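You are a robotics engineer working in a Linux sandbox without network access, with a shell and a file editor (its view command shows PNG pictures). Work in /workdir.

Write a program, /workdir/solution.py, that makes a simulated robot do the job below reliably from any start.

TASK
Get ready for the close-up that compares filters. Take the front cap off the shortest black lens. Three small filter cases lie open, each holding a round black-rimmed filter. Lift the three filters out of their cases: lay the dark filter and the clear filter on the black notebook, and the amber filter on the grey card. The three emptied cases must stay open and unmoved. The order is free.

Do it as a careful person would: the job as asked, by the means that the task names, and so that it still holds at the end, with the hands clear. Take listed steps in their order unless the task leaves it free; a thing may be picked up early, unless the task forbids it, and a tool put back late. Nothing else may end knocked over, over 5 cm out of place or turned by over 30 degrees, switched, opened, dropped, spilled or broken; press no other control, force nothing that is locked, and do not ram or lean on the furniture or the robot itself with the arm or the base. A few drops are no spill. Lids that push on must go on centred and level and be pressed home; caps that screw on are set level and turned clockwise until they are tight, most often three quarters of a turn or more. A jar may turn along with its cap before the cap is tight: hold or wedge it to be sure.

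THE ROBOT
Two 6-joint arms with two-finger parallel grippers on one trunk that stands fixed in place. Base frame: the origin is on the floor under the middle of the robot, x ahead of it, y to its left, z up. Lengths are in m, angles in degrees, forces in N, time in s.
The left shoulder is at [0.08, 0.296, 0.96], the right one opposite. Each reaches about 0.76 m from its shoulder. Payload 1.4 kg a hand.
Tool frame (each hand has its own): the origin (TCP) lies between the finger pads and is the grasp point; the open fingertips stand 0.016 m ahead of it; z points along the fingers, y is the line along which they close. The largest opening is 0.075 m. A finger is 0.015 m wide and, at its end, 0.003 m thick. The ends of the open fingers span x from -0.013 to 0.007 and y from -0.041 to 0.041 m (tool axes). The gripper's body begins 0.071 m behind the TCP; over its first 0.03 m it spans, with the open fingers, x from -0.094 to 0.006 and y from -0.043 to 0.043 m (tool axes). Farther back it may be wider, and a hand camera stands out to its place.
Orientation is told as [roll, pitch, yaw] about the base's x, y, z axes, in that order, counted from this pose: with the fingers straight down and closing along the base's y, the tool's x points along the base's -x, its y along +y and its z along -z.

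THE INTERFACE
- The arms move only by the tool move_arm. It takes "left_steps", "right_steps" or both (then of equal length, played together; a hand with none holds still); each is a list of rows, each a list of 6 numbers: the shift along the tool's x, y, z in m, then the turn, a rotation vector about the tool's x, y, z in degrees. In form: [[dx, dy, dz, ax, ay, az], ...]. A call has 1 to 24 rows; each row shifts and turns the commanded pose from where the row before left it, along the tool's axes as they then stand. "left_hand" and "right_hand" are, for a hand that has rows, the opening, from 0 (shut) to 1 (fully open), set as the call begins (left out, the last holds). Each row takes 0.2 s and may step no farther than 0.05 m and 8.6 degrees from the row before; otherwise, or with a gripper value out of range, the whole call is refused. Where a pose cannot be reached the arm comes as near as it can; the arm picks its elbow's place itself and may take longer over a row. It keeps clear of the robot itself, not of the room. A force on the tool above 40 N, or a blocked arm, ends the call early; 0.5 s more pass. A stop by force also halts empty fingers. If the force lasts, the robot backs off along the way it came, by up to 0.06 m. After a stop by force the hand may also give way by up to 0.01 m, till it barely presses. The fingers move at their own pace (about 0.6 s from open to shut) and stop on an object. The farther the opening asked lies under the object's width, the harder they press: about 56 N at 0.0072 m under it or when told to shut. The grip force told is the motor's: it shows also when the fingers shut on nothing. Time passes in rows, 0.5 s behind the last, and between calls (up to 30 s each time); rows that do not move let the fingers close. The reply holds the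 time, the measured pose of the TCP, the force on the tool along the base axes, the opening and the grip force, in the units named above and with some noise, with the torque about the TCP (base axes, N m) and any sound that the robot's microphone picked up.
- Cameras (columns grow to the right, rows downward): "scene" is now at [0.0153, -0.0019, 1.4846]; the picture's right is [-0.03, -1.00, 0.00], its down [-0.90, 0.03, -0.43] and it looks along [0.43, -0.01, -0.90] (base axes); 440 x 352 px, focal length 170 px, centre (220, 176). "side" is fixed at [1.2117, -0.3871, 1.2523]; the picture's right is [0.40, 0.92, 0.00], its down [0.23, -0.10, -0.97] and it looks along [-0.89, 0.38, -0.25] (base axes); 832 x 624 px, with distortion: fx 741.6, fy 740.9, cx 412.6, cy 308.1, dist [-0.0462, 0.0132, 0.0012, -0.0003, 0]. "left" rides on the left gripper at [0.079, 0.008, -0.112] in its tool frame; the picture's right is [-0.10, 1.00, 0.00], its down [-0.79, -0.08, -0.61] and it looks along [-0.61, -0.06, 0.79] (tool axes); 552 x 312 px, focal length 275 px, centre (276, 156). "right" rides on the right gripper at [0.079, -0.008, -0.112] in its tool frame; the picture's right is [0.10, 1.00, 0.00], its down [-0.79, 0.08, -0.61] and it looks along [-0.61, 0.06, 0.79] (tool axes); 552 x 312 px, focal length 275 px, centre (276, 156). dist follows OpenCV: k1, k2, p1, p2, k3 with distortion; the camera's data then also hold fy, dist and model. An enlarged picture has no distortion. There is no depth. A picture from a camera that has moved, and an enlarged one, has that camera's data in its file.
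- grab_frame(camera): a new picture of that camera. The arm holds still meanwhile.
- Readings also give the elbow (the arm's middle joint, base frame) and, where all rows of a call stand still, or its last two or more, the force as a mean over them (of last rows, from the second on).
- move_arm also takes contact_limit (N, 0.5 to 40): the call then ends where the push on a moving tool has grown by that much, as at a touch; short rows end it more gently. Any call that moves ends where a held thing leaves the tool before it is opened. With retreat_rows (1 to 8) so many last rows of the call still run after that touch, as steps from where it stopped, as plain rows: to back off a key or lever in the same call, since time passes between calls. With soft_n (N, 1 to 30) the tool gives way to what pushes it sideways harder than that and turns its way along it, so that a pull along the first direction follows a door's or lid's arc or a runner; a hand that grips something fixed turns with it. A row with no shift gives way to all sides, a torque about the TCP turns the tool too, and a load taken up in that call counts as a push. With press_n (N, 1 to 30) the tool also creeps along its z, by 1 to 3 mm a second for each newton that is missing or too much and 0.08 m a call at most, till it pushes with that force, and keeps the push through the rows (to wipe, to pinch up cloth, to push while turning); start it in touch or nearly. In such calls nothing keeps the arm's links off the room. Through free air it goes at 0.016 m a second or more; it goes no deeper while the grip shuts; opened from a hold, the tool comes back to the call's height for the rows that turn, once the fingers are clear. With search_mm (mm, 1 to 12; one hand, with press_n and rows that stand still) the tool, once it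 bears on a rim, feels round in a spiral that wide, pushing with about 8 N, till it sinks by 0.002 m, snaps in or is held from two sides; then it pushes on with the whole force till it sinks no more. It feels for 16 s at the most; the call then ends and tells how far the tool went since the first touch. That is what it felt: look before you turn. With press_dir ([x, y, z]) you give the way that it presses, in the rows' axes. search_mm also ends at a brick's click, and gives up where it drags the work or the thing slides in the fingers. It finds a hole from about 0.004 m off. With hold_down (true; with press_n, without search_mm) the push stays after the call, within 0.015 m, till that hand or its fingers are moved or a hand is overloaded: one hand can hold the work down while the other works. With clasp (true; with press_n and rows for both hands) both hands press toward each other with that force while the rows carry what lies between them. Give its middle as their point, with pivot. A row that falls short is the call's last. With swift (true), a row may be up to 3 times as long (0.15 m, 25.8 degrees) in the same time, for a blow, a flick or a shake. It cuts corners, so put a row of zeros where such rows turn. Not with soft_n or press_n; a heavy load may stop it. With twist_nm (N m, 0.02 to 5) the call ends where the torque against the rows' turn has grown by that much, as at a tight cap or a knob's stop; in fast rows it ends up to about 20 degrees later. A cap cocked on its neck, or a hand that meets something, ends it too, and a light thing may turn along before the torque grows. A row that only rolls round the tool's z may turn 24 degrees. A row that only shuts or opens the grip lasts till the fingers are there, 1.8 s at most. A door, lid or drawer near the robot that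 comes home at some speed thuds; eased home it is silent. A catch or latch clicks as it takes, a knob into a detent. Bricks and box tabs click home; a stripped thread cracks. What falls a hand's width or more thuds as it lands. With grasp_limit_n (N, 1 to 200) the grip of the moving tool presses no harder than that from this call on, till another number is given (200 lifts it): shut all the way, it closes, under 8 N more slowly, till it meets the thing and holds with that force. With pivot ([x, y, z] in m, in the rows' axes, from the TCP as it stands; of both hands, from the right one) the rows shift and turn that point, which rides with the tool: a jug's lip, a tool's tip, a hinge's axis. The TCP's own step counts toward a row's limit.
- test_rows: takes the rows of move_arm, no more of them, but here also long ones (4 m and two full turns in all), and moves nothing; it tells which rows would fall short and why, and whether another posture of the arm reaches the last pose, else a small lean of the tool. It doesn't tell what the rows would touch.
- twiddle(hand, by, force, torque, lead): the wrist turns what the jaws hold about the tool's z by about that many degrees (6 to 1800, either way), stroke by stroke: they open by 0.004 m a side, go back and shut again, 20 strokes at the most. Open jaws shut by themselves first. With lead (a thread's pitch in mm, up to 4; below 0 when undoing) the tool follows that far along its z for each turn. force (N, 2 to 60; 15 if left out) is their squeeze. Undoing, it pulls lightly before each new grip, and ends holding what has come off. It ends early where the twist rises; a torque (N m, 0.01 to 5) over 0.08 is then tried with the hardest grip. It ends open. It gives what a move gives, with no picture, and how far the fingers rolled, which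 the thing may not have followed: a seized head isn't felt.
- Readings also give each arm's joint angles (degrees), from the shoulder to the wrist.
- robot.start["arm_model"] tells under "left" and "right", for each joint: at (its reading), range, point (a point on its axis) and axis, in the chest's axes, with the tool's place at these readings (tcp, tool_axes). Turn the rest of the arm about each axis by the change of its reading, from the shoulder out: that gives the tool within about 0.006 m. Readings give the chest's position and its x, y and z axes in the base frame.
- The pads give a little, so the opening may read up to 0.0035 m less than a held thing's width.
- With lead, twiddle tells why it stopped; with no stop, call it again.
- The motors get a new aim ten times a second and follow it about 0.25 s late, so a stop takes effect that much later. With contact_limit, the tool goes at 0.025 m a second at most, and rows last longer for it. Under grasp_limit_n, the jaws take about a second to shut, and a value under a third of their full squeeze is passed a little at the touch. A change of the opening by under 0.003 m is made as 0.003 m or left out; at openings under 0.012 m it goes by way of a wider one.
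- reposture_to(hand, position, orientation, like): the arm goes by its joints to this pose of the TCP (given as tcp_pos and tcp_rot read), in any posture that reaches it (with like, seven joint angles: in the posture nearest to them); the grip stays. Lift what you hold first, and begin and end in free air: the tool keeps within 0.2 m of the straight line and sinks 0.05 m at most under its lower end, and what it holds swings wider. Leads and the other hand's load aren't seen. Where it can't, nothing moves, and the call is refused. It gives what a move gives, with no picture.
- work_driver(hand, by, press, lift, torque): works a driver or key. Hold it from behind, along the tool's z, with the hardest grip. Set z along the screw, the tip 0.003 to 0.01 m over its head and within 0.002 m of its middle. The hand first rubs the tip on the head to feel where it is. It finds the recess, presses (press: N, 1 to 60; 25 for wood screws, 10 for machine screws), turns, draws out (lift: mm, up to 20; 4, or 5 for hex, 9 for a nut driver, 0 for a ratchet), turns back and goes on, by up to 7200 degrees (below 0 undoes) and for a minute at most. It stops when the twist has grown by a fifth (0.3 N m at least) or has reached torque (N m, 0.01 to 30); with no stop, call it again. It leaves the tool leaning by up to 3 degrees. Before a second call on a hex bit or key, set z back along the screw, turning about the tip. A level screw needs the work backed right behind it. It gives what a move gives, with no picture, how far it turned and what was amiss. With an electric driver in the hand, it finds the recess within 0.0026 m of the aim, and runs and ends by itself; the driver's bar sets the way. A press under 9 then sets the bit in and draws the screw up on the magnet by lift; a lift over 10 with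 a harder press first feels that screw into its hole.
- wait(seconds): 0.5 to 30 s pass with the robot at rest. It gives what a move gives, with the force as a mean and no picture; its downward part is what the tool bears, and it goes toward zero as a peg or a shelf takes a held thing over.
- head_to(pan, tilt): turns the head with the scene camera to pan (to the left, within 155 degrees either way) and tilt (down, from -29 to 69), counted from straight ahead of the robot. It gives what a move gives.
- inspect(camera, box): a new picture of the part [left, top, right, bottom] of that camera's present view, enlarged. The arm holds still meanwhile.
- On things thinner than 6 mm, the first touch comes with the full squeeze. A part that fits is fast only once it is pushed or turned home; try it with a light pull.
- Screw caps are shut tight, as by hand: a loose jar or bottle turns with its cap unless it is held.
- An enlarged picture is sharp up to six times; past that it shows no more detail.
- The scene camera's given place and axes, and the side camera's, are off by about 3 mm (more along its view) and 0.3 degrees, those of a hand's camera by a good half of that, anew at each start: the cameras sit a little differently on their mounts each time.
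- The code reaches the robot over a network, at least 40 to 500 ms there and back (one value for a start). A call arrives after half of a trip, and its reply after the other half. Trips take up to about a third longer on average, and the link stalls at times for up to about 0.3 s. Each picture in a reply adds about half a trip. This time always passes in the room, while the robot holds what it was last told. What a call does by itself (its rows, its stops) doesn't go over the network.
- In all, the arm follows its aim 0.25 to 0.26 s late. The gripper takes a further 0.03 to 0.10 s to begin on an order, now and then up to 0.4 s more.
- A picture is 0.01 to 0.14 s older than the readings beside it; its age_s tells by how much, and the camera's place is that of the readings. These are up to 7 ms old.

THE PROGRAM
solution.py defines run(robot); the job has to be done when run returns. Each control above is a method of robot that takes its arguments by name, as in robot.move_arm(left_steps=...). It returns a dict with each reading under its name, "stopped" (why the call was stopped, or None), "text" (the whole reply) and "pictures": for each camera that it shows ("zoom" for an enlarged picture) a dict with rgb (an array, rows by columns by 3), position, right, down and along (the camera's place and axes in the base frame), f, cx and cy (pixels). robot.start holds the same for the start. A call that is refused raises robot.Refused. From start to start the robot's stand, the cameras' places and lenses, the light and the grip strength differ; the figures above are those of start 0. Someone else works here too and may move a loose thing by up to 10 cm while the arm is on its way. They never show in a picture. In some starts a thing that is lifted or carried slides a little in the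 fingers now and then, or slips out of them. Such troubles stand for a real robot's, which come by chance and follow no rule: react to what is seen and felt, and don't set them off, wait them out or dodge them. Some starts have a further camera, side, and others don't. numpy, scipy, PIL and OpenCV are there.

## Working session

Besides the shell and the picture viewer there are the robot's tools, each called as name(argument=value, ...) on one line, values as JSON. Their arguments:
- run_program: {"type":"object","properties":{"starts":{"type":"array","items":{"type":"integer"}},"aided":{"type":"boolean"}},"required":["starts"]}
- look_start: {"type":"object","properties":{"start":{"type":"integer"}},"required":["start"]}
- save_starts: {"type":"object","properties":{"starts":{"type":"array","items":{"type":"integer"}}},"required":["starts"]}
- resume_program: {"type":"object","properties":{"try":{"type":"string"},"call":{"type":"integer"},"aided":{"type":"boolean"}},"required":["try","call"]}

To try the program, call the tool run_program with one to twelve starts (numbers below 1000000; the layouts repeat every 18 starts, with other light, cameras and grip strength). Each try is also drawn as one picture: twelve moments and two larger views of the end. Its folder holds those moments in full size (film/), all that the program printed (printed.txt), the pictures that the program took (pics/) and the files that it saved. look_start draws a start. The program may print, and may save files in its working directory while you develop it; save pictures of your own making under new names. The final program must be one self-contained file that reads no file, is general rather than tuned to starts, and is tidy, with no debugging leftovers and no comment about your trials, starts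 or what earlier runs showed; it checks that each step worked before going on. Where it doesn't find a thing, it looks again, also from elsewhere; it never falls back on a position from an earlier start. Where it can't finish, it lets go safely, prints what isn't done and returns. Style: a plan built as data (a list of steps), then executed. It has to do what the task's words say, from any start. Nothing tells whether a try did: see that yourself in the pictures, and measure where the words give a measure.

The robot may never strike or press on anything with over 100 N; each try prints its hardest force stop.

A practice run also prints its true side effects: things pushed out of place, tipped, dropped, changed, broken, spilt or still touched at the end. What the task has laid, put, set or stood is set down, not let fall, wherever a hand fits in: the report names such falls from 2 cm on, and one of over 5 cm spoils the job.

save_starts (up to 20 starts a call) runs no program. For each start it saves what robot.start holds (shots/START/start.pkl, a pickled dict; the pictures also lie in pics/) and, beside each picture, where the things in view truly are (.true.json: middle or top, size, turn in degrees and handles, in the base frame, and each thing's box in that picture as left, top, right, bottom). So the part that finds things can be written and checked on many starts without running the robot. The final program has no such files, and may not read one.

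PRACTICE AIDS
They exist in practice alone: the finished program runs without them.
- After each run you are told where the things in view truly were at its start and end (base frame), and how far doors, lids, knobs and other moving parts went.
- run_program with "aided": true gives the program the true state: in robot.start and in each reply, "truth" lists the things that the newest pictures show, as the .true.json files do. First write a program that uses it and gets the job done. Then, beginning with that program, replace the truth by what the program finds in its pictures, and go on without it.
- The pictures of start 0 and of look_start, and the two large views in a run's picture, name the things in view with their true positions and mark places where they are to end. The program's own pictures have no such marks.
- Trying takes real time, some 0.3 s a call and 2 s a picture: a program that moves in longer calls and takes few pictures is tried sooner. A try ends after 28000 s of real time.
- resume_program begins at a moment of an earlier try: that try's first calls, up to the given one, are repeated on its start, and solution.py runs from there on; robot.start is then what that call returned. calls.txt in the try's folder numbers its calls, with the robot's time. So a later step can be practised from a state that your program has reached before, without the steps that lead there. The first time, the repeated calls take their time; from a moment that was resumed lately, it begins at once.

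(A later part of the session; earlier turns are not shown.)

View /workdir/runs/002_start1/pics/000_side.png

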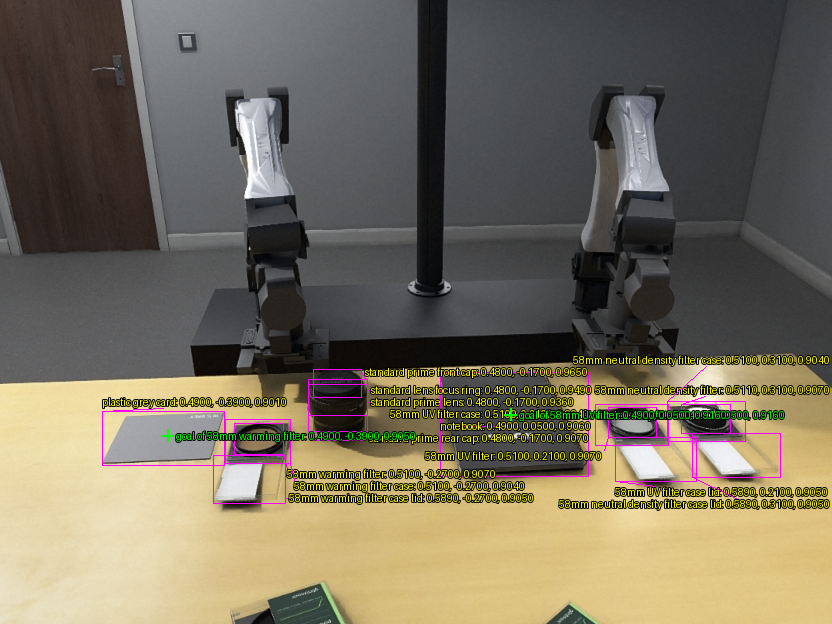

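```bash
cd /workdir; cat > /tmp/tab.py <<'E'
import json,glob,pickle
for s in range(18):
    T={}
    for f in glob.glob(f'shots/{s}/pics/*.true.json'):
        for t in json.load(open(f))['things']: T[t['name']]=t
    d=pickle.load(open(f'shots/{s}/start.pkl','rb'))
    print('---',s,list(d['pictures']),d['head pan, tilt'],d['pictures']['scene']['position'],d['pictures']['scene']['f'],d['left_tcp_pos'],d['chest position'])
    for n,t in sorted(T.items()):
        if 'ring' in n or 'rear' in n: continue
        print('   ',n,t['centre'],t.get('size'),t.get('yaw'),t.get('now',''))
E
python3 /tmp/tab.py
python3 -c "
import pickle,numpy as np,cv2
ims=[pickle.load(open(f'shots/{s}/start.pkl','rb'))['pictures']['scene']['rgb'] for s in range(18)]
rows=[np.hstack([cv2.resize(i[:220,60:400],None,fx=1.5,fy=1.5) for i in ims[r*3:r*3+3]]) for r in range(6)]
cv2.imwrite('/tmp/scenes_a.png',np.vstack(rows[:3])[...,::-1]);cv2.imwrite('/tmp/scenes_b.png',np.vstack(rows[3:])[...,::-1])
"
```

```text
--- 0 ['scene', 'right', 'left', 'side'] [-1.8, 64.4] [ 0.0153 -0.0019  1.4846] 169.6 [0.3008, 0.246, 0.8848] [0.0, -0.0002, 0.96]
    58mm UV filter [0.51, 0.26, 0.907] [0.06, 0.06, 0.007] 55.0 
    58mm UV filter case [0.51, 0.26, 0.904] [0.071, 0.078, 0.007] 90.0 
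    58mm UV filter case lid [0.589, 0.26, 0.905] None None 175.0
    58mm neutral density filter [0.511, 0.36, 0.907] [0.06, 0.06, 0.007] 115.0 
    58mm neutral density filter case [0.51, 0.36, 0.904] [0.071, 0.078, 0.007] 90.0 
    58mm neutral density filter case lid [0.589, 0.36, 0.905] None None 175.0
    58mm warming filter [0.51, -0.22, 0.907] [0.06, 0.06, 0.007] 115.0 
    58mm warming filter case [0.51, -0.22, 0.904] [0.071, 0.078, 0.007] 90.0 
    58mm warming filter case lid [0.589, -0.22, 0.905] None None 175.0
    notebook [0.49, 0.1, 0.906] [0.155, 0.21, 0.013] -90.0 
    plastic grey card [0.49, -0.34, 0.901] [0.13, 0.1, 0.002] -90.0 
    standard prime front cap [0.48, -0.12, 0.965] [0.06, 0.06, 0.008] -90.0 
    standard prime lens [0.48, -0.12, 0.936] [0.074, 0.074, 0.055] -90.0 
--- 1 ['scene', 'right', 'left', 'side'] [0.3, 59.1] [2.1700e-02 4.0000e-04 1.4906e+00] 169.6 [0.3002, 0.2433, 0.8851] [-0.0, 0.0002, 0.9599]
    58mm UV filter [0.51, 0.21, 0.907] [0.06, 0.06, 0.007] 55.0 
    58mm UV filter case [0.51, 0.21, 0.904] [0.071, 0.078, 0.007] 90.0 
    58mm UV filter case lid [0.589, 0.21, 0.905] None None 175.0
    58mm neutral density filter [0.511, 0.31, 0.907] [0.06, 0.06, 0.007] 115.0 
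    58mm neutral density filter case [0.51, 0.31, 0.904] [0.071, 0.078, 0.007] 90.0 
    58mm neutral density filter case lid [0.589, 0.31, 0.905] None None 175.0
    58mm warming filter [0.51, -0.27, 0.907] [0.06, 0.06, 0.007] 115.0 
    58mm warming filter case [0.51, -0.27, 0.904] [0.071, 0.078, 0.007] 90.0 
    58mm warming filter case lid [0.589, -0.27, 0.905] None None 175.0
    notebook [0.49, 0.05, 0.906] [0.155, 0.21, 0.013] -90.0 
    plastic grey card [0.49, -0.39, 0.901] [0.13, 0.1, 0.002] -90.0 
    standard prime front cap [0.48, -0.17, 0.965] [0.06, 0.06, 0.008] -90.0 
    standard prime lens [0.48, -0.17, 0.936] [0.074, 0.074, 0.055] -90.0 
--- 2 ['scene', 'right', 'left', 'side'] [2.4, 61.4] [0.0191 0.0027 1.488 ] 190.0 [0.3065, 0.3031, 0.8852] [-0.0001, -0.0, 0.96]
    58mm UV filter [0.56, 0.26, 0.907] [0.06, 0.06, 0.007] 55.0 
    58mm UV filter case [0.56, 0.26, 0.904] [0.071, 0.078, 0.007] 90.0 
    58mm UV filter case lid [0.639, 0.26, 0.905] None None 175.0
    58mm neutral density filter [0.561, 0.36, 0.907] [0.06, 0.06, 0.007] 115.0 
    58mm neutral density filter case [0.56, 0.36, 0.904] [0.071, 0.078, 0.007] 90.0 
    58mm neutral density filter case lid [0.639, 0.36, 0.905] None None 175.0
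    58mm warming filter [0.56, -0.22, 0.907] [0.06, 0.06, 0.007] 115.0 
    58mm warming filter case [0.56, -0.22, 0.904] [0.071, 0.078, 0.007] 90.0 
    58mm warming filter case lid [0.639, -0.22, 0.905] None None 175.0
    notebook [0.54, 0.1, 0.906] [0.155, 0.21, 0.013] -90.0 
    plastic grey card [0.54, -0.34, 0.901] [0.13, 0.1, 0.002] -90.0 
    standard prime front cap [0.53, -0.12, 0.965] [0.06, 0.06, 0.008] -90.0 
    standard prime lens [0.53, -0.12, 0.936] [0.074, 0.074, 0.055] -90.0 
--- 3 ['scene', 'right', 'left', 'side'] [-1.0, 57.7] [ 2.3300e-02 -1.3000e-03  1.4923e+00] 176.0 [0.2997, 0.2441, 0.8848] [0.0002, -0.0001, 0.9599]
    58mm UV filter [0.51, 0.26, 0.907] [0.06, 0.06, 0.007] 55.0 
    58mm UV filter case [0.51, 0.26, 0.904] [0.071, 0.078, 0.007] 90.0 
    58mm UV filter case lid [0.589, 0.26, 0.905] None None 175.0
    58mm neutral density filter [0.511, 0.36, 0.907] [0.06, 0.06, 0.007] 115.0 
    58mm neutral density filter case [0.51, 0.36, 0.904] [0.071, 0.078, 0.007] 90.0 
    58mm neutral density filter case lid [0.589, 0.36, 0.905] None None 175.0
    58mm warming filter [0.51, -0.22, 0.907] [0.06, 0.06, 0.007] 115.0 
    58mm warming filter case [0.51, -0.22, 0.904] [0.071, 0.078, 0.007] 90.0 
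    58mm warming filter case lid [0.589, -0.22, 0.905] None None 175.0
    notebook [0.49, 0.1, 0.906] [0.155, 0.21, 0.013] -90.0 
    plastic grey card [0.49, -0.34, 0.901] [0.13, 0.1, 0.002] -90.0 
    standard prime front cap [0.48, -0.12, 0.965] [0.06, 0.06, 0.008] -90.0 
    standard prime lens [0.48, -0.12, 0.936] [0.074, 0.074, 0.055] -90.0 
--- 4 ['scene', 'right', 'left', 'side'] [-4.4, 56.2] [ 0.0246 -0.0055  1.4941] 193.8 [0.2999, 0.2466, 0.8845] [-0.0, -0.0002, 0.9599]
    58mm UV filter [0.51, 0.21, 0.907] [0.06, 0.06, 0.007] 55.0 
    58mm UV filter case [0.51, 0.21, 0.904] [0.071, 0.078, 0.007] 90.0 
    58mm UV filter case lid [0.589, 0.21, 0.905] None None 175.0
    58mm neutral density filter [0.511, 0.31, 0.907] [0.06, 0.06, 0.007] 115.0 
    58mm neutral density filter case [0.51, 0.31, 0.904] [0.071, 0.078, 0.007] 90.0 
    58mm neutral density filter case lid [0.589, 0.31, 0.905] None None 175.0
    58mm warming filter [0.51, -0.27, 0.907] [0.06, 0.06, 0.007] 115.0 
    58mm warming filter case [0.51, -0.27, 0.904] [0.071, 0.078, 0.007] 90.0 
    58mm warming filter case lid [0.589, -0.27, 0.905] None None 175.0
    notebook [0.49, 0.05, 0.906] [0.155, 0.21, 0.013] -90.0 
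    plastic grey card [0.49, -0.39, 0.901] [0.13, 0.1, 0.002] -90.0 
    standard prime front cap [0.48, -0.17, 0.965] [0.06, 0.06, 0.008] -90.0 
    standard prime lens [0.48, -0.17, 0.936] [0.074, 0.074, 0.055] -90.0 
--- 5 ['scene', 'right', 'left', 'side'] [0.3, 44.1] [3.6000e-02 5.0000e-04 1.5103e+00] 227.0 [0.303, 0.3014, 0.8903] [0.0001, -0.0001, 0.96]
    58mm UV filter [0.56, 0.26, 0.907] [0.06, 0.06, 0.007] 55.0 
    58mm UV filter case [0.56, 0.26, 0.904] [0.071, 0.078, 0.007] 90.0 
    58mm UV filter case lid [0.639, 0.26, 0.905] None None 175.0
    58mm neutral density filter [0.561, 0.36, 0.907] [0.06, 0.06, 0.007] 115.0 
    58mm neutral density filter case [0.56, 0.36, 0.904] [0.071, 0.078, 0.007] 90.0 
    58mm neutral density filter case lid [0.639, 0.36, 0.905] None None 175.0
    58mm warming filter [0.56, -0.22, 0.907] [0.06, 0.06, 0.007] 115.0 
    58mm warming filter case [0.56, -0.22, 0.904] [0.071, 0.078, 0.007] 90.0 
    58mm warming filter case lid [0.639, -0.22, 0.905] None None 175.0
    notebook [0.54, 0.1, 0.906] [0.155, 0.21, 0.013] -90.0 
    plastic grey card [0.54, -0.34, 0.901] [0.13, 0.1, 0.002] -90.0 
    standard prime front cap [0.53, -0.12, 0.965] [0.06, 0.06, 0.008] -90.0 
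    standard prime lens [0.53, -0.12, 0.936] [0.074, 0.074, 0.055] -90.0 
--- 6 ['scene', 'right', 'left', 'side'] [2.2, 45.8] [0.0346 0.0031 1.5079] 217.6 [0.3027, 0.2979, 0.8901] [-0.0001, 0.0002, 0.9602]
    58mm UV filter [0.51, 0.26, 0.907] [0.06, 0.06, 0.007] 55.0 
    58mm UV filter case [0.51, 0.26, 0.904] [0.071, 0.078, 0.007] 90.0 
    58mm UV filter case lid [0.589, 0.26, 0.905] None None 175.0
    58mm neutral density filter [0.511, 0.36, 0.907] [0.06, 0.06, 0.007] 115.0 
    58mm neutral density filter case [0.51, 0.36, 0.904] [0.071, 0.078, 0.007] 90.0 
    58mm neutral density filter case lid [0.589, 0.36, 0.905] None None 175.0
    58mm warming filter [0.51, -0.22, 0.907] [0.06, 0.06, 0.007] 115.0 
    58mm warming filter case [0.51, -0.22, 0.904] [0.071, 0.078, 0.007] 90.0 
    58mm warming filter case lid [0.589, -0.22, 0.905] None None 175.0
    notebook [0.49, 0.1, 0.906] [0.155, 0.21, 0.013] -90.0 
    plastic grey card [0.49, -0.34, 0.901] [0.13, 0.1, 0.002] -90.0 
    standard prime front cap [0.48, -0.12, 0.965] [0.06, 0.06, 0.008] -90.0 
    standard prime lens [0.48, -0.12, 0.936] [0.074, 0.074, 0.055] -90.0 
--- 7 ['scene', 'right', 'left', 'side'] [0.4, 45.8] [3.470e-02 6.000e-04 1.508e+00] 189.6 [0.2995, 0.2441, 0.8852] [0.0, 0.0002, 0.9602]
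    58mm UV filter [0.51, 0.21, 0.907] [0.06, 0.06, 0.007] 55.0 
    58mm UV filter case [0.51, 0.21, 0.904] [0.071, 0.078, 0.007] 90.0 
    58mm UV filter case lid [0.589, 0.21, 0.905] None None 175.0
    58mm neutral density filter [0.511, 0.31, 0.907] [0.06, 0.06, 0.007] 115.0 
    58mm neutral density filter case [0.51, 0.31, 0.904] [0.071, 0.078, 0.007] 90.0 
    58mm neutral density filter case lid [0.589, 0.31, 0.905] None None 175.0
    58mm warming filter [0.51, -0.27, 0.907] [0.06, 0.06, 0.007] 115.0 
    58mm warming filter case [0.51, -0.27, 0.904] [0.071, 0.078, 0.007] 90.0 
    58mm warming filter case lid [0.589, -0.27, 0.905] None None 175.0
    notebook [0.49, 0.05, 0.906] [0.155, 0.21, 0.013] -90.0 
    plastic grey card [0.49, -0.39, 0.901] [0.13, 0.1, 0.002] -90.0 
    standard prime front cap [0.48, -0.17, 0.965] [0.06, 0.06, 0.008] -90.0 
    standard prime lens [0.48, -0.17, 0.936] [0.074, 0.074, 0.055] -90.0 
--- 8 ['scene', 'right', 'left', 'side'] [-4.8, 58.8] [ 0.0218 -0.0057  1.491 ] 197.6 [0.3057, 0.3003, 0.8855] [-0.0001, -0.0002, 0.9599]
    58mm UV filter [0.56, 0.26, 0.907] [0.06, 0.06, 0.007] 55.0 
    58mm UV filter case [0.56, 0.26, 0.904] [0.071, 0.078, 0.007] 90.0 
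    58mm UV filter case lid [0.639, 0.26, 0.905] None None 175.0
    58mm neutral density filter [0.561, 0.36, 0.907] [0.06, 0.06, 0.007] 115.0 
    58mm neutral density filter case [0.56, 0.36, 0.904] [0.071, 0.078, 0.007] 90.0 
    58mm neutral density filter case lid [0.639, 0.36, 0.905] None None 175.0
    58mm warming filter [0.56, -0.22, 0.907] [0.06, 0.06, 0.007] 115.0 
    58mm warming filter case [0.56, -0.22, 0.904] [0.071, 0.078, 0.007] 90.0 
    58mm warming filter case lid [0.639, -0.22, 0.905] None None 175.0
    notebook [0.54, 0.1, 0.906] [0.155, 0.21, 0.013] -90.0 
    plastic grey card [0.54, -0.34, 0.901] [0.13, 0.1, 0.002] -90.0 
    standard prime front cap [0.53, -0.12, 0.965] [0.06, 0.06, 0.008] -90.0 
    standard prime lens [0.53, -0.12, 0.936] [0.074, 0.074, 0.055] -90.0 
--- 9 ['scene', 'right', 'left', 'side'] [5.8, 48.0] [0.0324 0.008  1.5049] 164.9 [0.2985, 0.2462, 0.8842] [-0.0, -0.0, 0.9602]
    58mm UV filter [0.51, 0.26, 0.907] [0.06, 0.06, 0.007] 55.0 
    58mm UV filter case [0.51, 0.26, 0.904] [0.071, 0.078, 0.007] 90.0 
    58mm UV filter case lid [0.589, 0.26, 0.905] None None 175.0
    58mm neutral density filter [0.511, 0.36, 0.907] [0.06, 0.06, 0.007] 115.0 
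    58mm neutral density filter case [0.51, 0.36, 0.904] [0.071, 0.078, 0.007] 90.0 
    58mm neutral density filter case lid [0.589, 0.36, 0.905] None None 175.0
    58mm warming filter [0.51, -0.22, 0.907] [0.06, 0.06, 0.007] 115.0 
    58mm warming filter case [0.51, -0.22, 0.904] [0.071, 0.078, 0.007] 90.0 
    58mm warming filter case lid [0.589, -0.22, 0.905] None None 175.0
    notebook [0.49, 0.1, 0.906] [0.155, 0.21, 0.013] -90.0 
    plastic grey card [0.49, -0.34, 0.901] [0.13, 0.1, 0.002] -90.0 
    standard prime front cap [0.48, -0.12, 0.965] [0.06, 0.06, 0.008] -90.0 
    standard prime lens [0.48, -0.12, 0.936] [0.074, 0.074, 0.055] -90.0 
--- 10 ['scene', 'right', 'left', 'side'] [-7.4, 52.9] [ 0.0276 -0.0096  1.4983] 206.3 [0.2993, 0.2463, 0.8849] [0.0, -0.0001, 0.9601]
    58mm UV filter [0.51, 0.21, 0.907] [0.06, 0.06, 0.007] 55.0 
    58mm UV filter case [0.51, 0.21, 0.904] [0.071, 0.078, 0.007] 90.0 
    58mm UV filter case lid [0.589, 0.21, 0.905] None None 175.0
    58mm neutral density filter [0.511, 0.31, 0.907] [0.06, 0.06, 0.007] 115.0 
    58mm neutral density filter case [0.51, 0.31, 0.904] [0.071, 0.078, 0.007] 90.0 
    58mm neutral density filter case lid [0.589, 0.31, 0.905] None None 175.0
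    58mm warming filter [0.51, -0.27, 0.907] [0.06, 0.06, 0.007] 115.0 
    58mm warming filter case [0.51, -0.27, 0.904] [0.071, 0.078, 0.007] 90.0 
    58mm warming filter case lid [0.589, -0.27, 0.905] None None 175.0
    notebook [0.49, 0.05, 0.906] [0.155, 0.21, 0.013] -90.0 
    plastic grey card [0.49, -0.39, 0.901] [0.13, 0.1, 0.002] -90.0 
    standard prime front cap [0.48, -0.17, 0.965] [0.06, 0.06, 0.008] -90.0 
    standard prime lens [0.48, -0.17, 0.936] [0.074, 0.074, 0.055] -90.0 
--- 11 ['scene', 'right', 'left', 'side'] [4.9, 40.9] [0.038  0.0072 1.5149] 173.1 [0.3054, 0.3031, 0.8853] [-0.0, -0.0, 0.9601]
    58mm UV filter [0.56, 0.26, 0.907] [0.06, 0.06, 0.007] 55.0 
    58mm UV filter case [0.56, 0.26, 0.904] [0.071, 0.078, 0.007] 90.0 
    58mm UV filter case lid [0.639, 0.26, 0.905] None None 175.0
    58mm neutral density filter [0.561, 0.36, 0.907] [0.06, 0.06, 0.007] 115.0 
    58mm neutral density filter case [0.56, 0.36, 0.904] [0.071, 0.078, 0.007] 90.0 
    58mm neutral density filter case lid [0.639, 0.36, 0.905] None None 175.0
    58mm warming filter [0.56, -0.22, 0.907] [0.06, 0.06, 0.007] 115.0 
    58mm warming filter case [0.56, -0.22, 0.904] [0.071, 0.078, 0.007] 90.0 
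    58mm warming filter case lid [0.639, -0.22, 0.905] None None 175.0
    notebook [0.54, 0.1, 0.906] [0.155, 0.21, 0.013] -90.0 
    plastic grey card [0.54, -0.34, 0.901] [0.13, 0.1, 0.002] -90.0 
    standard prime front cap [0.53, -0.12, 0.965] [0.06, 0.06, 0.008] -90.0 
    standard prime lens [0.53, -0.12, 0.936] [0.074, 0.074, 0.055] -90.0 
--- 12 ['scene', 'right', 'left', 'side'] [-0.4, 57.5] [ 2.3400e-02 -6.0000e-04  1.4925e+00] 227.4 [0.3066, 0.3002, 0.8926] [0.0001, -0.0, 0.96]
    58mm UV filter [0.51, 0.26, 0.907] [0.06, 0.06, 0.007] 55.0 
    58mm UV filter case [0.51, 0.26, 0.904] [0.071, 0.078, 0.007] 90.0 
    58mm UV filter case lid [0.589, 0.26, 0.905] None None 175.0
    58mm neutral density filter [0.511, 0.36, 0.907] [0.06, 0.06, 0.007] 115.0 
    58mm neutral density filter case [0.51, 0.36, 0.904] [0.071, 0.078, 0.007] 90.0 
    58mm neutral density filter case lid [0.589, 0.36, 0.905] None None 175.0
    58mm warming filter [0.51, -0.22, 0.907] [0.06, 0.06, 0.007] 115.0 
    58mm warming filter case [0.51, -0.22, 0.904] [0.071, 0.078, 0.007] 90.0 
    58mm warming filter case lid [0.589, -0.22, 0.905] None None 175.0
    notebook [0.49, 0.1, 0.906] [0.155, 0.21, 0.013] -90.0 
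    plastic grey card [0.49, -0.34, 0.901] [0.13, 0.1, 0.002] -90.0 
    standard prime front cap [0.48, -0.12, 0.965] [0.06, 0.06, 0.008] -90.0 
    standard prime lens [0.48, -0.12, 0.936] [0.074, 0.074, 0.055] -90.0 
--- 13 ['scene', 'right', 'left', 'side'] [-4.2, 59.6] [ 0.0209 -0.0049  1.49  ] 209.7 [0.2994, 0.2455, 0.8847] [0.0001, -0.0001, 0.9601]
    58mm UV filter [0.51, 0.21, 0.907] [0.06, 0.06, 0.007] 55.0 
    58mm UV filter case [0.51, 0.21, 0.904] [0.071, 0.078, 0.007] 90.0 
    58mm UV filter case lid [0.589, 0.21, 0.905] None None 175.0
    58mm neutral density filter [0.511, 0.31, 0.907] [0.06, 0.06, 0.007] 115.0 
    58mm neutral density filter case [0.51, 0.31, 0.904] [0.071, 0.078, 0.007] 90.0 
    58mm neutral density filter case lid [0.589, 0.31, 0.905] None None 175.0
    58mm warming filter [0.51, -0.27, 0.907] [0.06, 0.06, 0.007] 115.0 
    58mm warming filter case [0.51, -0.27, 0.904] [0.071, 0.078, 0.007] 90.0 
    58mm warming filter case lid [0.589, -0.27, 0.905] None None 175.0
    notebook [0.49, 0.05, 0.906] [0.155, 0.21, 0.013] -90.0 
    plastic grey card [0.49, -0.39, 0.901] [0.13, 0.1, 0.002] -90.0 
    standard prime front cap [0.48, -0.17, 0.965] [0.06, 0.06, 0.008] -90.0 
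    standard prime lens [0.48, -0.17, 0.936] [0.074, 0.074, 0.055] -90.0 
--- 14 ['scene', 'right', 'left', 'side'] [-7.0, 54.9] [ 0.0257 -0.0088  1.4958] 168.2 [0.3051, 0.2981, 0.8852] [-0.0003, -0.0, 0.96]
    58mm UV filter [0.56, 0.26, 0.907] [0.06, 0.06, 0.007] 55.0 
    58mm UV filter case [0.56, 0.26, 0.904] [0.071, 0.078, 0.007] 90.0 
    58mm UV filter case lid [0.639, 0.26, 0.905] None None 175.0
    58mm neutral density filter [0.561, 0.36, 0.907] [0.06, 0.06, 0.007] 115.0 
    58mm neutral density filter case [0.56, 0.36, 0.904] [0.071, 0.078, 0.007] 90.0 
    58mm neutral density filter case lid [0.639, 0.36, 0.905] None None 175.0
    58mm warming filter [0.56, -0.22, 0.907] [0.06, 0.06, 0.007] 115.0 
    58mm warming filter case [0.56, -0.22, 0.904] [0.071, 0.078, 0.007] 90.0 
    58mm warming filter case lid [0.639, -0.22, 0.905] None None 175.0
    notebook [0.54, 0.1, 0.906] [0.155, 0.21, 0.013] -90.0 
    plastic grey card [0.54, -0.34, 0.901] [0.13, 0.1, 0.002] -90.0 
    standard prime front cap [0.53, -0.12, 0.965] [0.06, 0.06, 0.008] -90.0 
    standard prime lens [0.53, -0.12, 0.936] [0.074, 0.074, 0.055] -90.0 
--- 15 ['scene', 'right', 'left', 'side'] [-10.2, 48.0] [ 0.0315 -0.0139  1.5049] 178.3 [0.2998, 0.2441, 0.8857] [0.0001, -0.0, 0.9601]
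    58mm UV filter [0.51, 0.21, 0.907] [0.06, 0.06, 0.007] 55.0 
    58mm UV filter case [0.51, 0.21, 0.904] [0.071, 0.078, 0.007] 90.0 
    58mm UV filter case lid [0.589, 0.21, 0.905] None None 175.0
    58mm neutral density filter [0.511, 0.31, 0.907] [0.06, 0.06, 0.007] 115.0 
    58mm neutral density filter case [0.51, 0.31, 0.904] [0.071, 0.078, 0.007] 90.0 
    58mm neutral density filter case lid [0.589, 0.31, 0.905] None None 175.0
    58mm warming filter [0.51, -0.27, 0.907] [0.06, 0.06, 0.007] 115.0 
    58mm warming filter case [0.51, -0.27, 0.904] [0.071, 0.078, 0.007] 90.0 
    58mm warming filter case lid [0.589, -0.27, 0.905] None None 175.0
    notebook [0.49, 0.05, 0.906] [0.155, 0.21, 0.013] -90.0 
    plastic grey card [0.49, -0.39, 0.901] [0.13, 0.1, 0.002] -90.0 
    standard prime front cap [0.48, -0.17, 0.965] [0.06, 0.06, 0.008] -90.0 
    standard prime lens [0.48, -0.17, 0.936] [0.074, 0.074, 0.055] -90.0 
--- 16 ['scene', 'right', 'left', 'side'] [0.2, 43.9] [3.6300e-02 2.0000e-04 1.5107e+00] 183.4 [0.3047, 0.3004, 0.8855] [0.0, -0.0001, 0.96]
    58mm UV filter [0.56, 0.26, 0.907] [0.06, 0.06, 0.007] 55.0 
    58mm UV filter case [0.56, 0.26, 0.904] [0.071, 0.078, 0.007] 90.0 
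    58mm UV filter case lid [0.639, 0.26, 0.905] None None 175.0
    58mm neutral density filter [0.561, 0.36, 0.907] [0.06, 0.06, 0.007] 115.0 
    58mm neutral density filter case [0.56, 0.36, 0.904] [0.071, 0.078, 0.007] 90.0 
    58mm neutral density filter case lid [0.639, 0.36, 0.905] None None 175.0
    58mm warming filter [0.56, -0.22, 0.907] [0.06, 0.06, 0.007] 115.0 
    58mm warming filter case [0.56, -0.22, 0.904] [0.071, 0.078, 0.007] 90.0 
    58mm warming filter case lid [0.639, -0.22, 0.905] None None 175.0
    notebook [0.54, 0.1, 0.906] [0.155, 0.21, 0.013] -90.0 
    plastic grey card [0.54, -0.34, 0.901] [0.13, 0.1, 0.002] -90.0 
    standard prime front cap [0.53, -0.12, 0.965] [0.06, 0.06, 0.008] -90.0 
    standard prime lens [0.53, -0.12, 0.936] [0.074, 0.074, 0.055] -90.0 
--- 17 ['scene', 'right', 'left', 'side'] [0.5, 61.5] [1.8900e-02 6.0000e-04 1.4879e+00] 170.5 [0.3061, 0.298, 0.885] [-0.0, 0.0, 0.9602]
    58mm UV filter [0.56, 0.26, 0.907] [0.06, 0.06, 0.007] 55.0 
    58mm UV filter case [0.56, 0.26, 0.904] [0.071, 0.078, 0.007] 90.0 
    58mm UV filter case lid [0.639, 0.26, 0.905] None None 175.0
    58mm neutral density filter [0.561, 0.36, 0.907] [0.06, 0.06, 0.007] 115.0 
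    58mm neutral density filter case [0.56, 0.36, 0.904] [0.071, 0.078, 0.007] 90.0 
    58mm neutral density filter case lid [0.639, 0.36, 0.905] None None 175.0
    58mm warming filter [0.56, -0.22, 0.907] [0.06, 0.06, 0.007] 115.0 
    58mm warming filter case [0.56, -0.22, 0.904] [0.071, 0.078, 0.007] 90.0 
    58mm warming filter case lid [0.639, -0.22, 0.905] None None 175.0
    notebook [0.54, 0.1, 0.906] [0.155, 0.21, 0.013] -90.0 
    plastic grey card [0.54, -0.34, 0.901] [0.13, 0.1, 0.002] -90.0 
    standard prime focus switch [0.535, -0.158, 0.931] None None 0.0
    standard prime front cap [0.53, -0.12, 0.965] [0.06, 0.06, 0.008] -90.0 
    standard prime lens [0.53, -0.12, 0.936] [0.074, 0.074, 0.055] -90.0 
```

View /tmp/scenes_a.png

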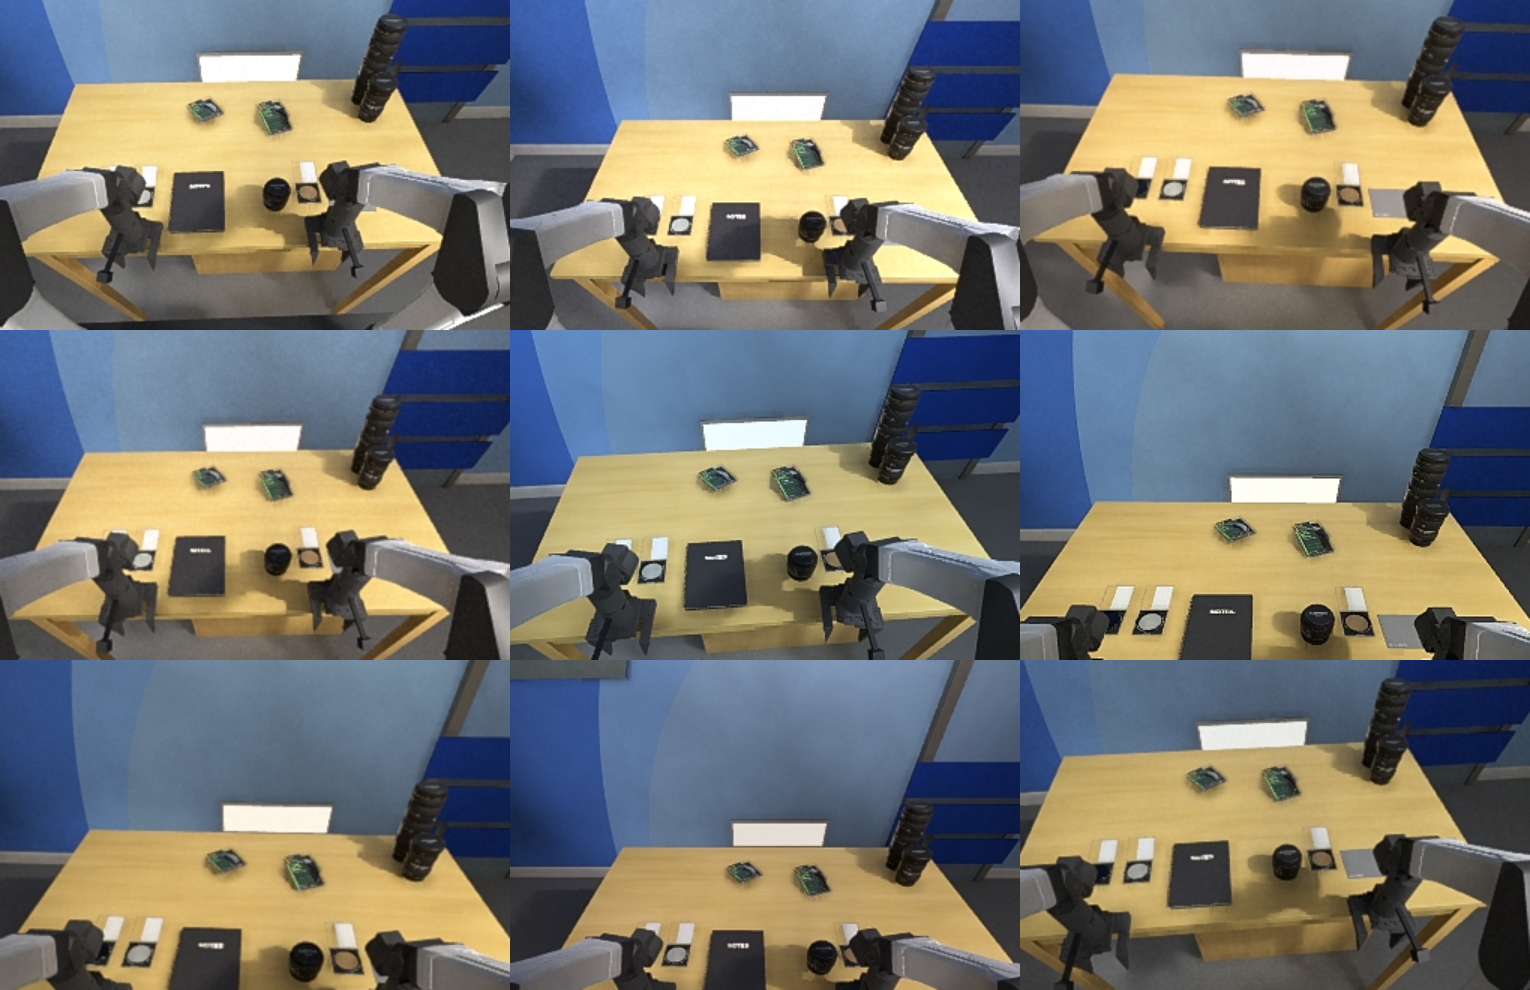

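View /tmp/scenes_b.png

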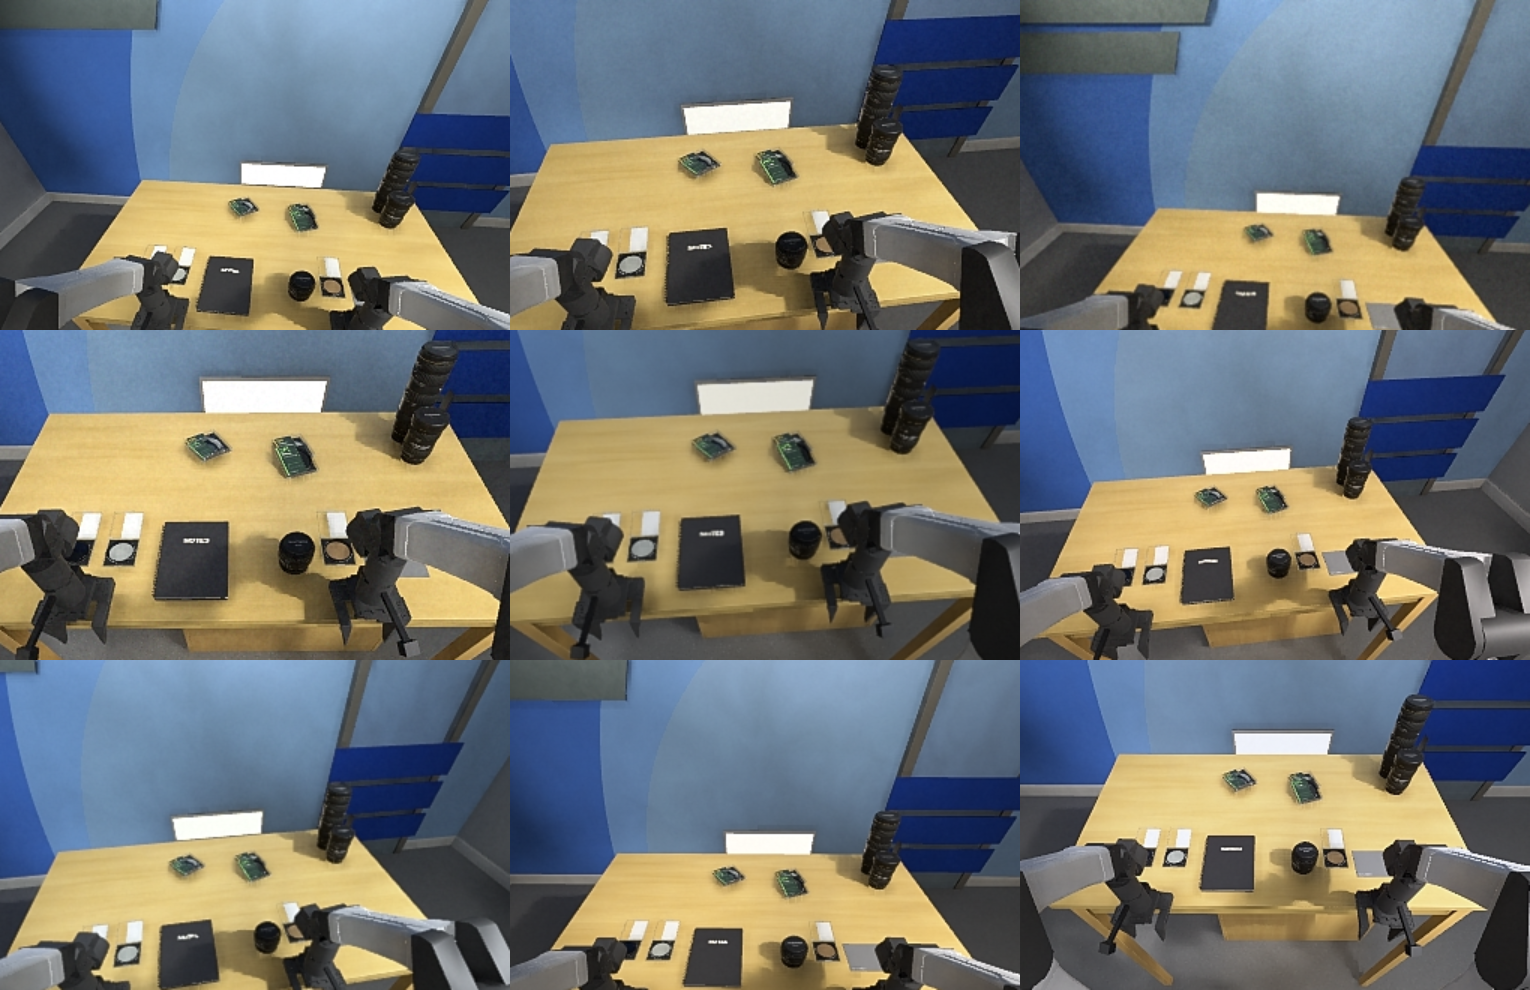

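```bash
cd /workdir; mkdir -p dev; cat > dev/base.py <<'E'
import pickle
import numpy as np, cv2
from scipy.spatial.transform import Rotation as Rot
DOWN=np.diag([-1.,1.,-1.])
def rpy(r,p,y): return Rot.from_euler('xyz',[r,p,y],degrees=True).as_matrix()@DOWN
def pose(rd,h): return np.array(rd[h+'_tcp_pos'],float), rpy(*rd[h+'_tcp_rot'])
def rows_between(p0,R0,p1,R1,step=0.035,turn=7.,n=None):
    rv=Rot.from_matrix(R0.T@R1).as_rotvec()
    n=n or max(1,int(np.ceil(max(np.linalg.norm(p1-p0)/step,np.degrees(np.linalg.norm(rv))/turn))))
    out=[];R=R0
    for i in range(n):
        out.append([float(v) for v in np.r_[R.T@(p1-p0)/n,np.degrees(rv)/n]]); R=R@Rot.from_rotvec(rv/n).as_matrix()
    return out
class X:
    def __init__(s,robot):
        s.r=robot; s.rd=robot.start; s.cmd={h:pose(s.rd,h) for h in('left','right')}; s.log=[]
    def note(s,tag,rd):
        s.rd=rd; s.log.append((tag,rd,{h:(s.cmd[h][0].copy(),s.cmd[h][1].copy()) for h in s.cmd})); return rd
    def show(s,h,tag=''):
        rd=s.rd
        print(tag,h,'t',rd['time_s'],'cmd',np.round(s.cmd[h][0],4),'pos',rd[h+'_tcp_pos'],rd[h+'_tcp_rot'],'F',rd[h+'_ft_force'],'w',rd[h+'_gripper_width'],rd[h+'_finger_force'],'q',rd[h+'_joint angles'],rd['stopped'],list(rd.get('pictures',{})))
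    def go(s,h,p,R=None,step=0.035,still=0,tag='go',**kw):
        p=np.array(p,float); R=s.cmd[h][1] if R is None else R
        rows=rows_between(*s.cmd[h],p,R,step)+[[0]*6]*still
        s.cmd[h]=(p,R)
        for i in range(0,len(rows),24):
            s.note(tag,s.r.move_arm(**{h+'_steps':rows[i:i+24]},**kw))
        s.show(h,tag); return s.rd
    def grab(s,c,tag='grab'): return s.note(tag,s.r.grab_frame(camera=c))['pictures'][c]
    def zoom(s,c,box,tag='zoom'): return s.note(tag,s.r.inspect(camera=c,box=[int(b) for b in box]))['pictures']['zoom']
    def save(s): pickle.dump(s.log,open('log.pkl','wb'))
def proj(pic,P):
    d=np.asarray(P,float)-pic['position']; z=d@pic['along']
    return np.stack([pic['cx']+pic['f']*(d@pic['right'])/z,pic['cy']+pic['f']*(d@pic['down'])/z],-1)
E
cat dev/base.py > solution.py; cat >> solution.py <<'E'
def run(robot):
    x=X(robot)
    try:
        for h,s in(('left',1),('right',-1)):
            p,R=x.cmd[h]
            x.go(h,p+[0,0,0.15],rpy(0,0,0))
            x.go(h,p+[0,0,0.15],rpy(0,0,0),still=2)
            x.go(h,[0.25,s*0.52,1.03],rpy(0,0,s*30))
        print(x.rd['text'])
        x.note('head',robot.head_to(pan=0,tilt=50)); print(x.rd['text'],list(x.rd['pictures']))
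        pic=x.grab('scene')
        for P in([0.51,0.36,0.91],[0.51,0.26,0.91],[0.51,-0.22,0.91],[0.48,-0.12,0.95],[0.49,-0.34,0.9]):
            u,v=proj(pic,P); z=x.zoom('scene',[u-25,v-25,u+25,v+25]); print({k:(b if k!='rgb' else b.shape) for k,b in z.items()})
        for h,P in(('left',[0.51,0.26,0.91]),('left',[0.51,0.36,0.91]),('right',[0.51,-0.22,0.91]),('right',[0.48,-0.12,0.969])):
            P=np.array(P)
            for dz in(0.12,0.05):
                x.go(h,P+[0,0,dz],rpy(0,0,0),still=2)
                pic=x.grab(h); u,v=proj(pic,P)
                z=x.zoom(h,[u-80,max(0,v-70),u+80,min(312,v+70)]); print({k:(b if k!='rgb' else b.shape) for k,b in z.items()})
            x.go(h,P+[0,0,0.12])
    finally: x.save()
E
```

```text
(no output)
```

run_program(starts=[0], aided=true)

```text
start 0: the program crashed; ended at 14 s after 16 calls; force stops 0; side effects: none; picture: runs/003_start0/film.png
truly, at the start (base frame, m): standard prime lens middle [0.48, -0.12, 0.936], turned -90.0 degrees; 58mm neutral density filter middle [0.511, 0.36, 0.907], turned 115.0 degrees; notebook middle [0.49, 0.1, 0.906], turned -90.0 degrees; 58mm UV filter middle [0.51, 0.26, 0.907], turned 55.0 degrees; 58mm warming filter middle [0.51, -0.22, 0.907], turned 115.0 degrees; plastic grey card middle [0.49, -0.34, 0.901], turned -90.0 degrees; 58mm UV filter case middle [0.51, 0.26, 0.904], turned 90.0 degrees; 58mm warming filter case middle [0.51, -0.22, 0.904], turned 90.0 degrees; standard prime rear cap middle [0.48, -0.12, 0.907], turned -90.0 degrees; standard lens focus ring middle [0.48, -0.12, 0.949], turned to 0.0 degrees (shut 0.0, open 110.0); standard prime front cap middle [0.48, -0.12, 0.965], turned -90.0 degrees; 58mm neutral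 density filter case middle [0.51, 0.36, 0.904], turned 90.0 degrees; 58mm UV filter case lid middle [0.589, 0.26, 0.905], turned to 175.0 degrees (shut 0.0, open 175.0); 58mm warming filter case lid middle [0.589, -0.22, 0.905], turned to 175.0 degrees (shut 0.0, open 175.0); 58mm neutral density filter case lid middle [0.589, 0.36, 0.905], turned to 175.0 degrees (shut 0.0, open 175.0)
truly, at the end (base frame, m): standard prime lens middle [0.48, -0.12, 0.936], turned -90.0 degrees; 58mm neutral density filter middle [0.511, 0.36, 0.907], turned 115.0 degrees; notebook middle [0.49, 0.1, 0.906], turned -90.0 degrees; 58mm UV filter middle [0.51, 0.26, 0.907], turned 55.0 degrees; 58mm warming filter middle [0.51, -0.22, 0.907], turned 115.0 degrees; plastic grey card middle [0.49, -0.34, 0.901], turned -90.0 degrees; 58mm neutral density filter case middle [0.51, 0.36, 0.904], turned 90.0 degrees; 58mm UV filter case middle [0.51, 0.26, 0.904], turned 90.0 degrees; 58mm neutral density filter case lid middle [0.589, 0.36, 0.905], turned to 175.0 degrees (shut 0.0, open 175.0); 58mm UV filter case lid middle [0.589, 0.26, 0.905], turned to 175.0 degrees (shut 0.0, open 175.0); 58mm warming filter case middle [0.51, -0.22, 0.904], turned 90.0 degrees
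truly, parts that move: standard lens focus ring turns from 0 (shut) to 110 (open) degrees: 0 at the start, 0 to 0 on the way, 0 at the end; 58mm UV filter case lid turns from 0 (shut) to 175 (open) degrees: 175 at the start, 175 to 175 on the way, 175 at the end; 58mm warming filter case lid turns from 0 (shut) to 175 (open) degrees: 175 at the start, 175 to 175 on the way, 175 at the end; 58mm neutral density filter case lid turns from 0 (shut) to 175 (open) degrees: 175 at the start, 175 to 175 on the way, 175 at the end
1.0]]
head pan, tilt: [0.0, 50.0] []
{'position': array([ 0.0309, -0.    ,  1.5021]), 'right': array([-7.e-04, -1.e+00,  0.e+00]), 'down': array([-7.662e-01,  5.000e-04, -6.426e-01]), 'along': array([ 6.426e-01, -4.000e-04, -7.662e-01]), 'f': 1193.7, 'cx': 790.2, 'cy': 154.9, 'age_s': 0.046, 'rgb': (352, 440, 3)}
{'position': array([ 0.0309, -0.    ,  1.5021]), 'right': array([-7.e-04, -1.e+00,  0.e+00]), 'down': array([-7.662e-01,  5.000e-04, -6.426e-01]), 'along': array([ 6.426e-01, -4.000e-04, -7.662e-01]), 'f': 1193.7, 'cx': 628.3, 'cy': 154.9, 'age_s': 0.045, 'rgb': (352, 440, 3)}
{'position': array([ 0.031 , -0.    ,  1.5021]), 'right': array([-7.e-04, -1.e+00,  0.e+00]), 'down': array([-7.662e-01,  5.000e-04, -6.426e-01]), 'along': array([ 6.426e-01, -4.000e-04, -7.662e-01]), 'f': 1193.7, 'cx': -117.9, 'cy': 161.9, 'age_s': 0.021, 'rgb': (352, 440, 3)}
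{'position': array([ 0.031 , -0.    ,  1.5021]), 'right': array([-7.e-04, -1.e+00,  0.e+00]), 'down': array([-7.662e-01,  5.000e-04, -6.426e-01]), 'along': array([ 6.426e-01, -4.000e-04, -7.662e-01]), 'f': 1193.7, 'cx': 22.9, 'cy': 161.9, 'age_s': 0.05, 'rgb': (352, 440, 3)}
{'position': array([ 0.031 , -0.    ,  1.5021]), 'right': array([-7.e-04, -1.e+00,  0.e+00]), 'down': array([-7.662e-01,  5.000e-04, -6.426e-01]), 'along': array([ 6.426e-01, -4.000e-04, -7.662e-01]), 'f': 1193.7, 'cx': -315.0, 'cy': 126.7, 'age_s': 0.029, 'rgb': (352, 440, 3)}
go left t 14.1 cmd [0.51 0.26 1.03] pos [0.2794, 0.4872, 1.0278] [0.3, -0.5, 26.0] F [-3.2, -2.1, -3.1] w 0.0751 0.0 q [-38.5, 13.6, 0.0, 78.4, 87.5, 90.1, -12.5] None []
Traceback (most recent call last):
  File "solution.py", line 53, in run
    z=x.zoom(h,[u-80,max(0,v-70),u+80,min(312,v+70)]); print({k:(b if k!='rgb' else b.shape) for k,b in z.items()})
  File "solution.py", line 30, in zoom
    def zoom(s,c,box,tag='zoom'): return s.note(tag,s.r.inspect(camera=c,box=[int(b) for b in box]))['pictures']['zoom']
                                                    ~~~~~~~~~~~^^^^^^^^^^^^^^^^^^^^^^^^^^^^^^^^^^^^
Refused: -62 is not a number from 0 to 552
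```

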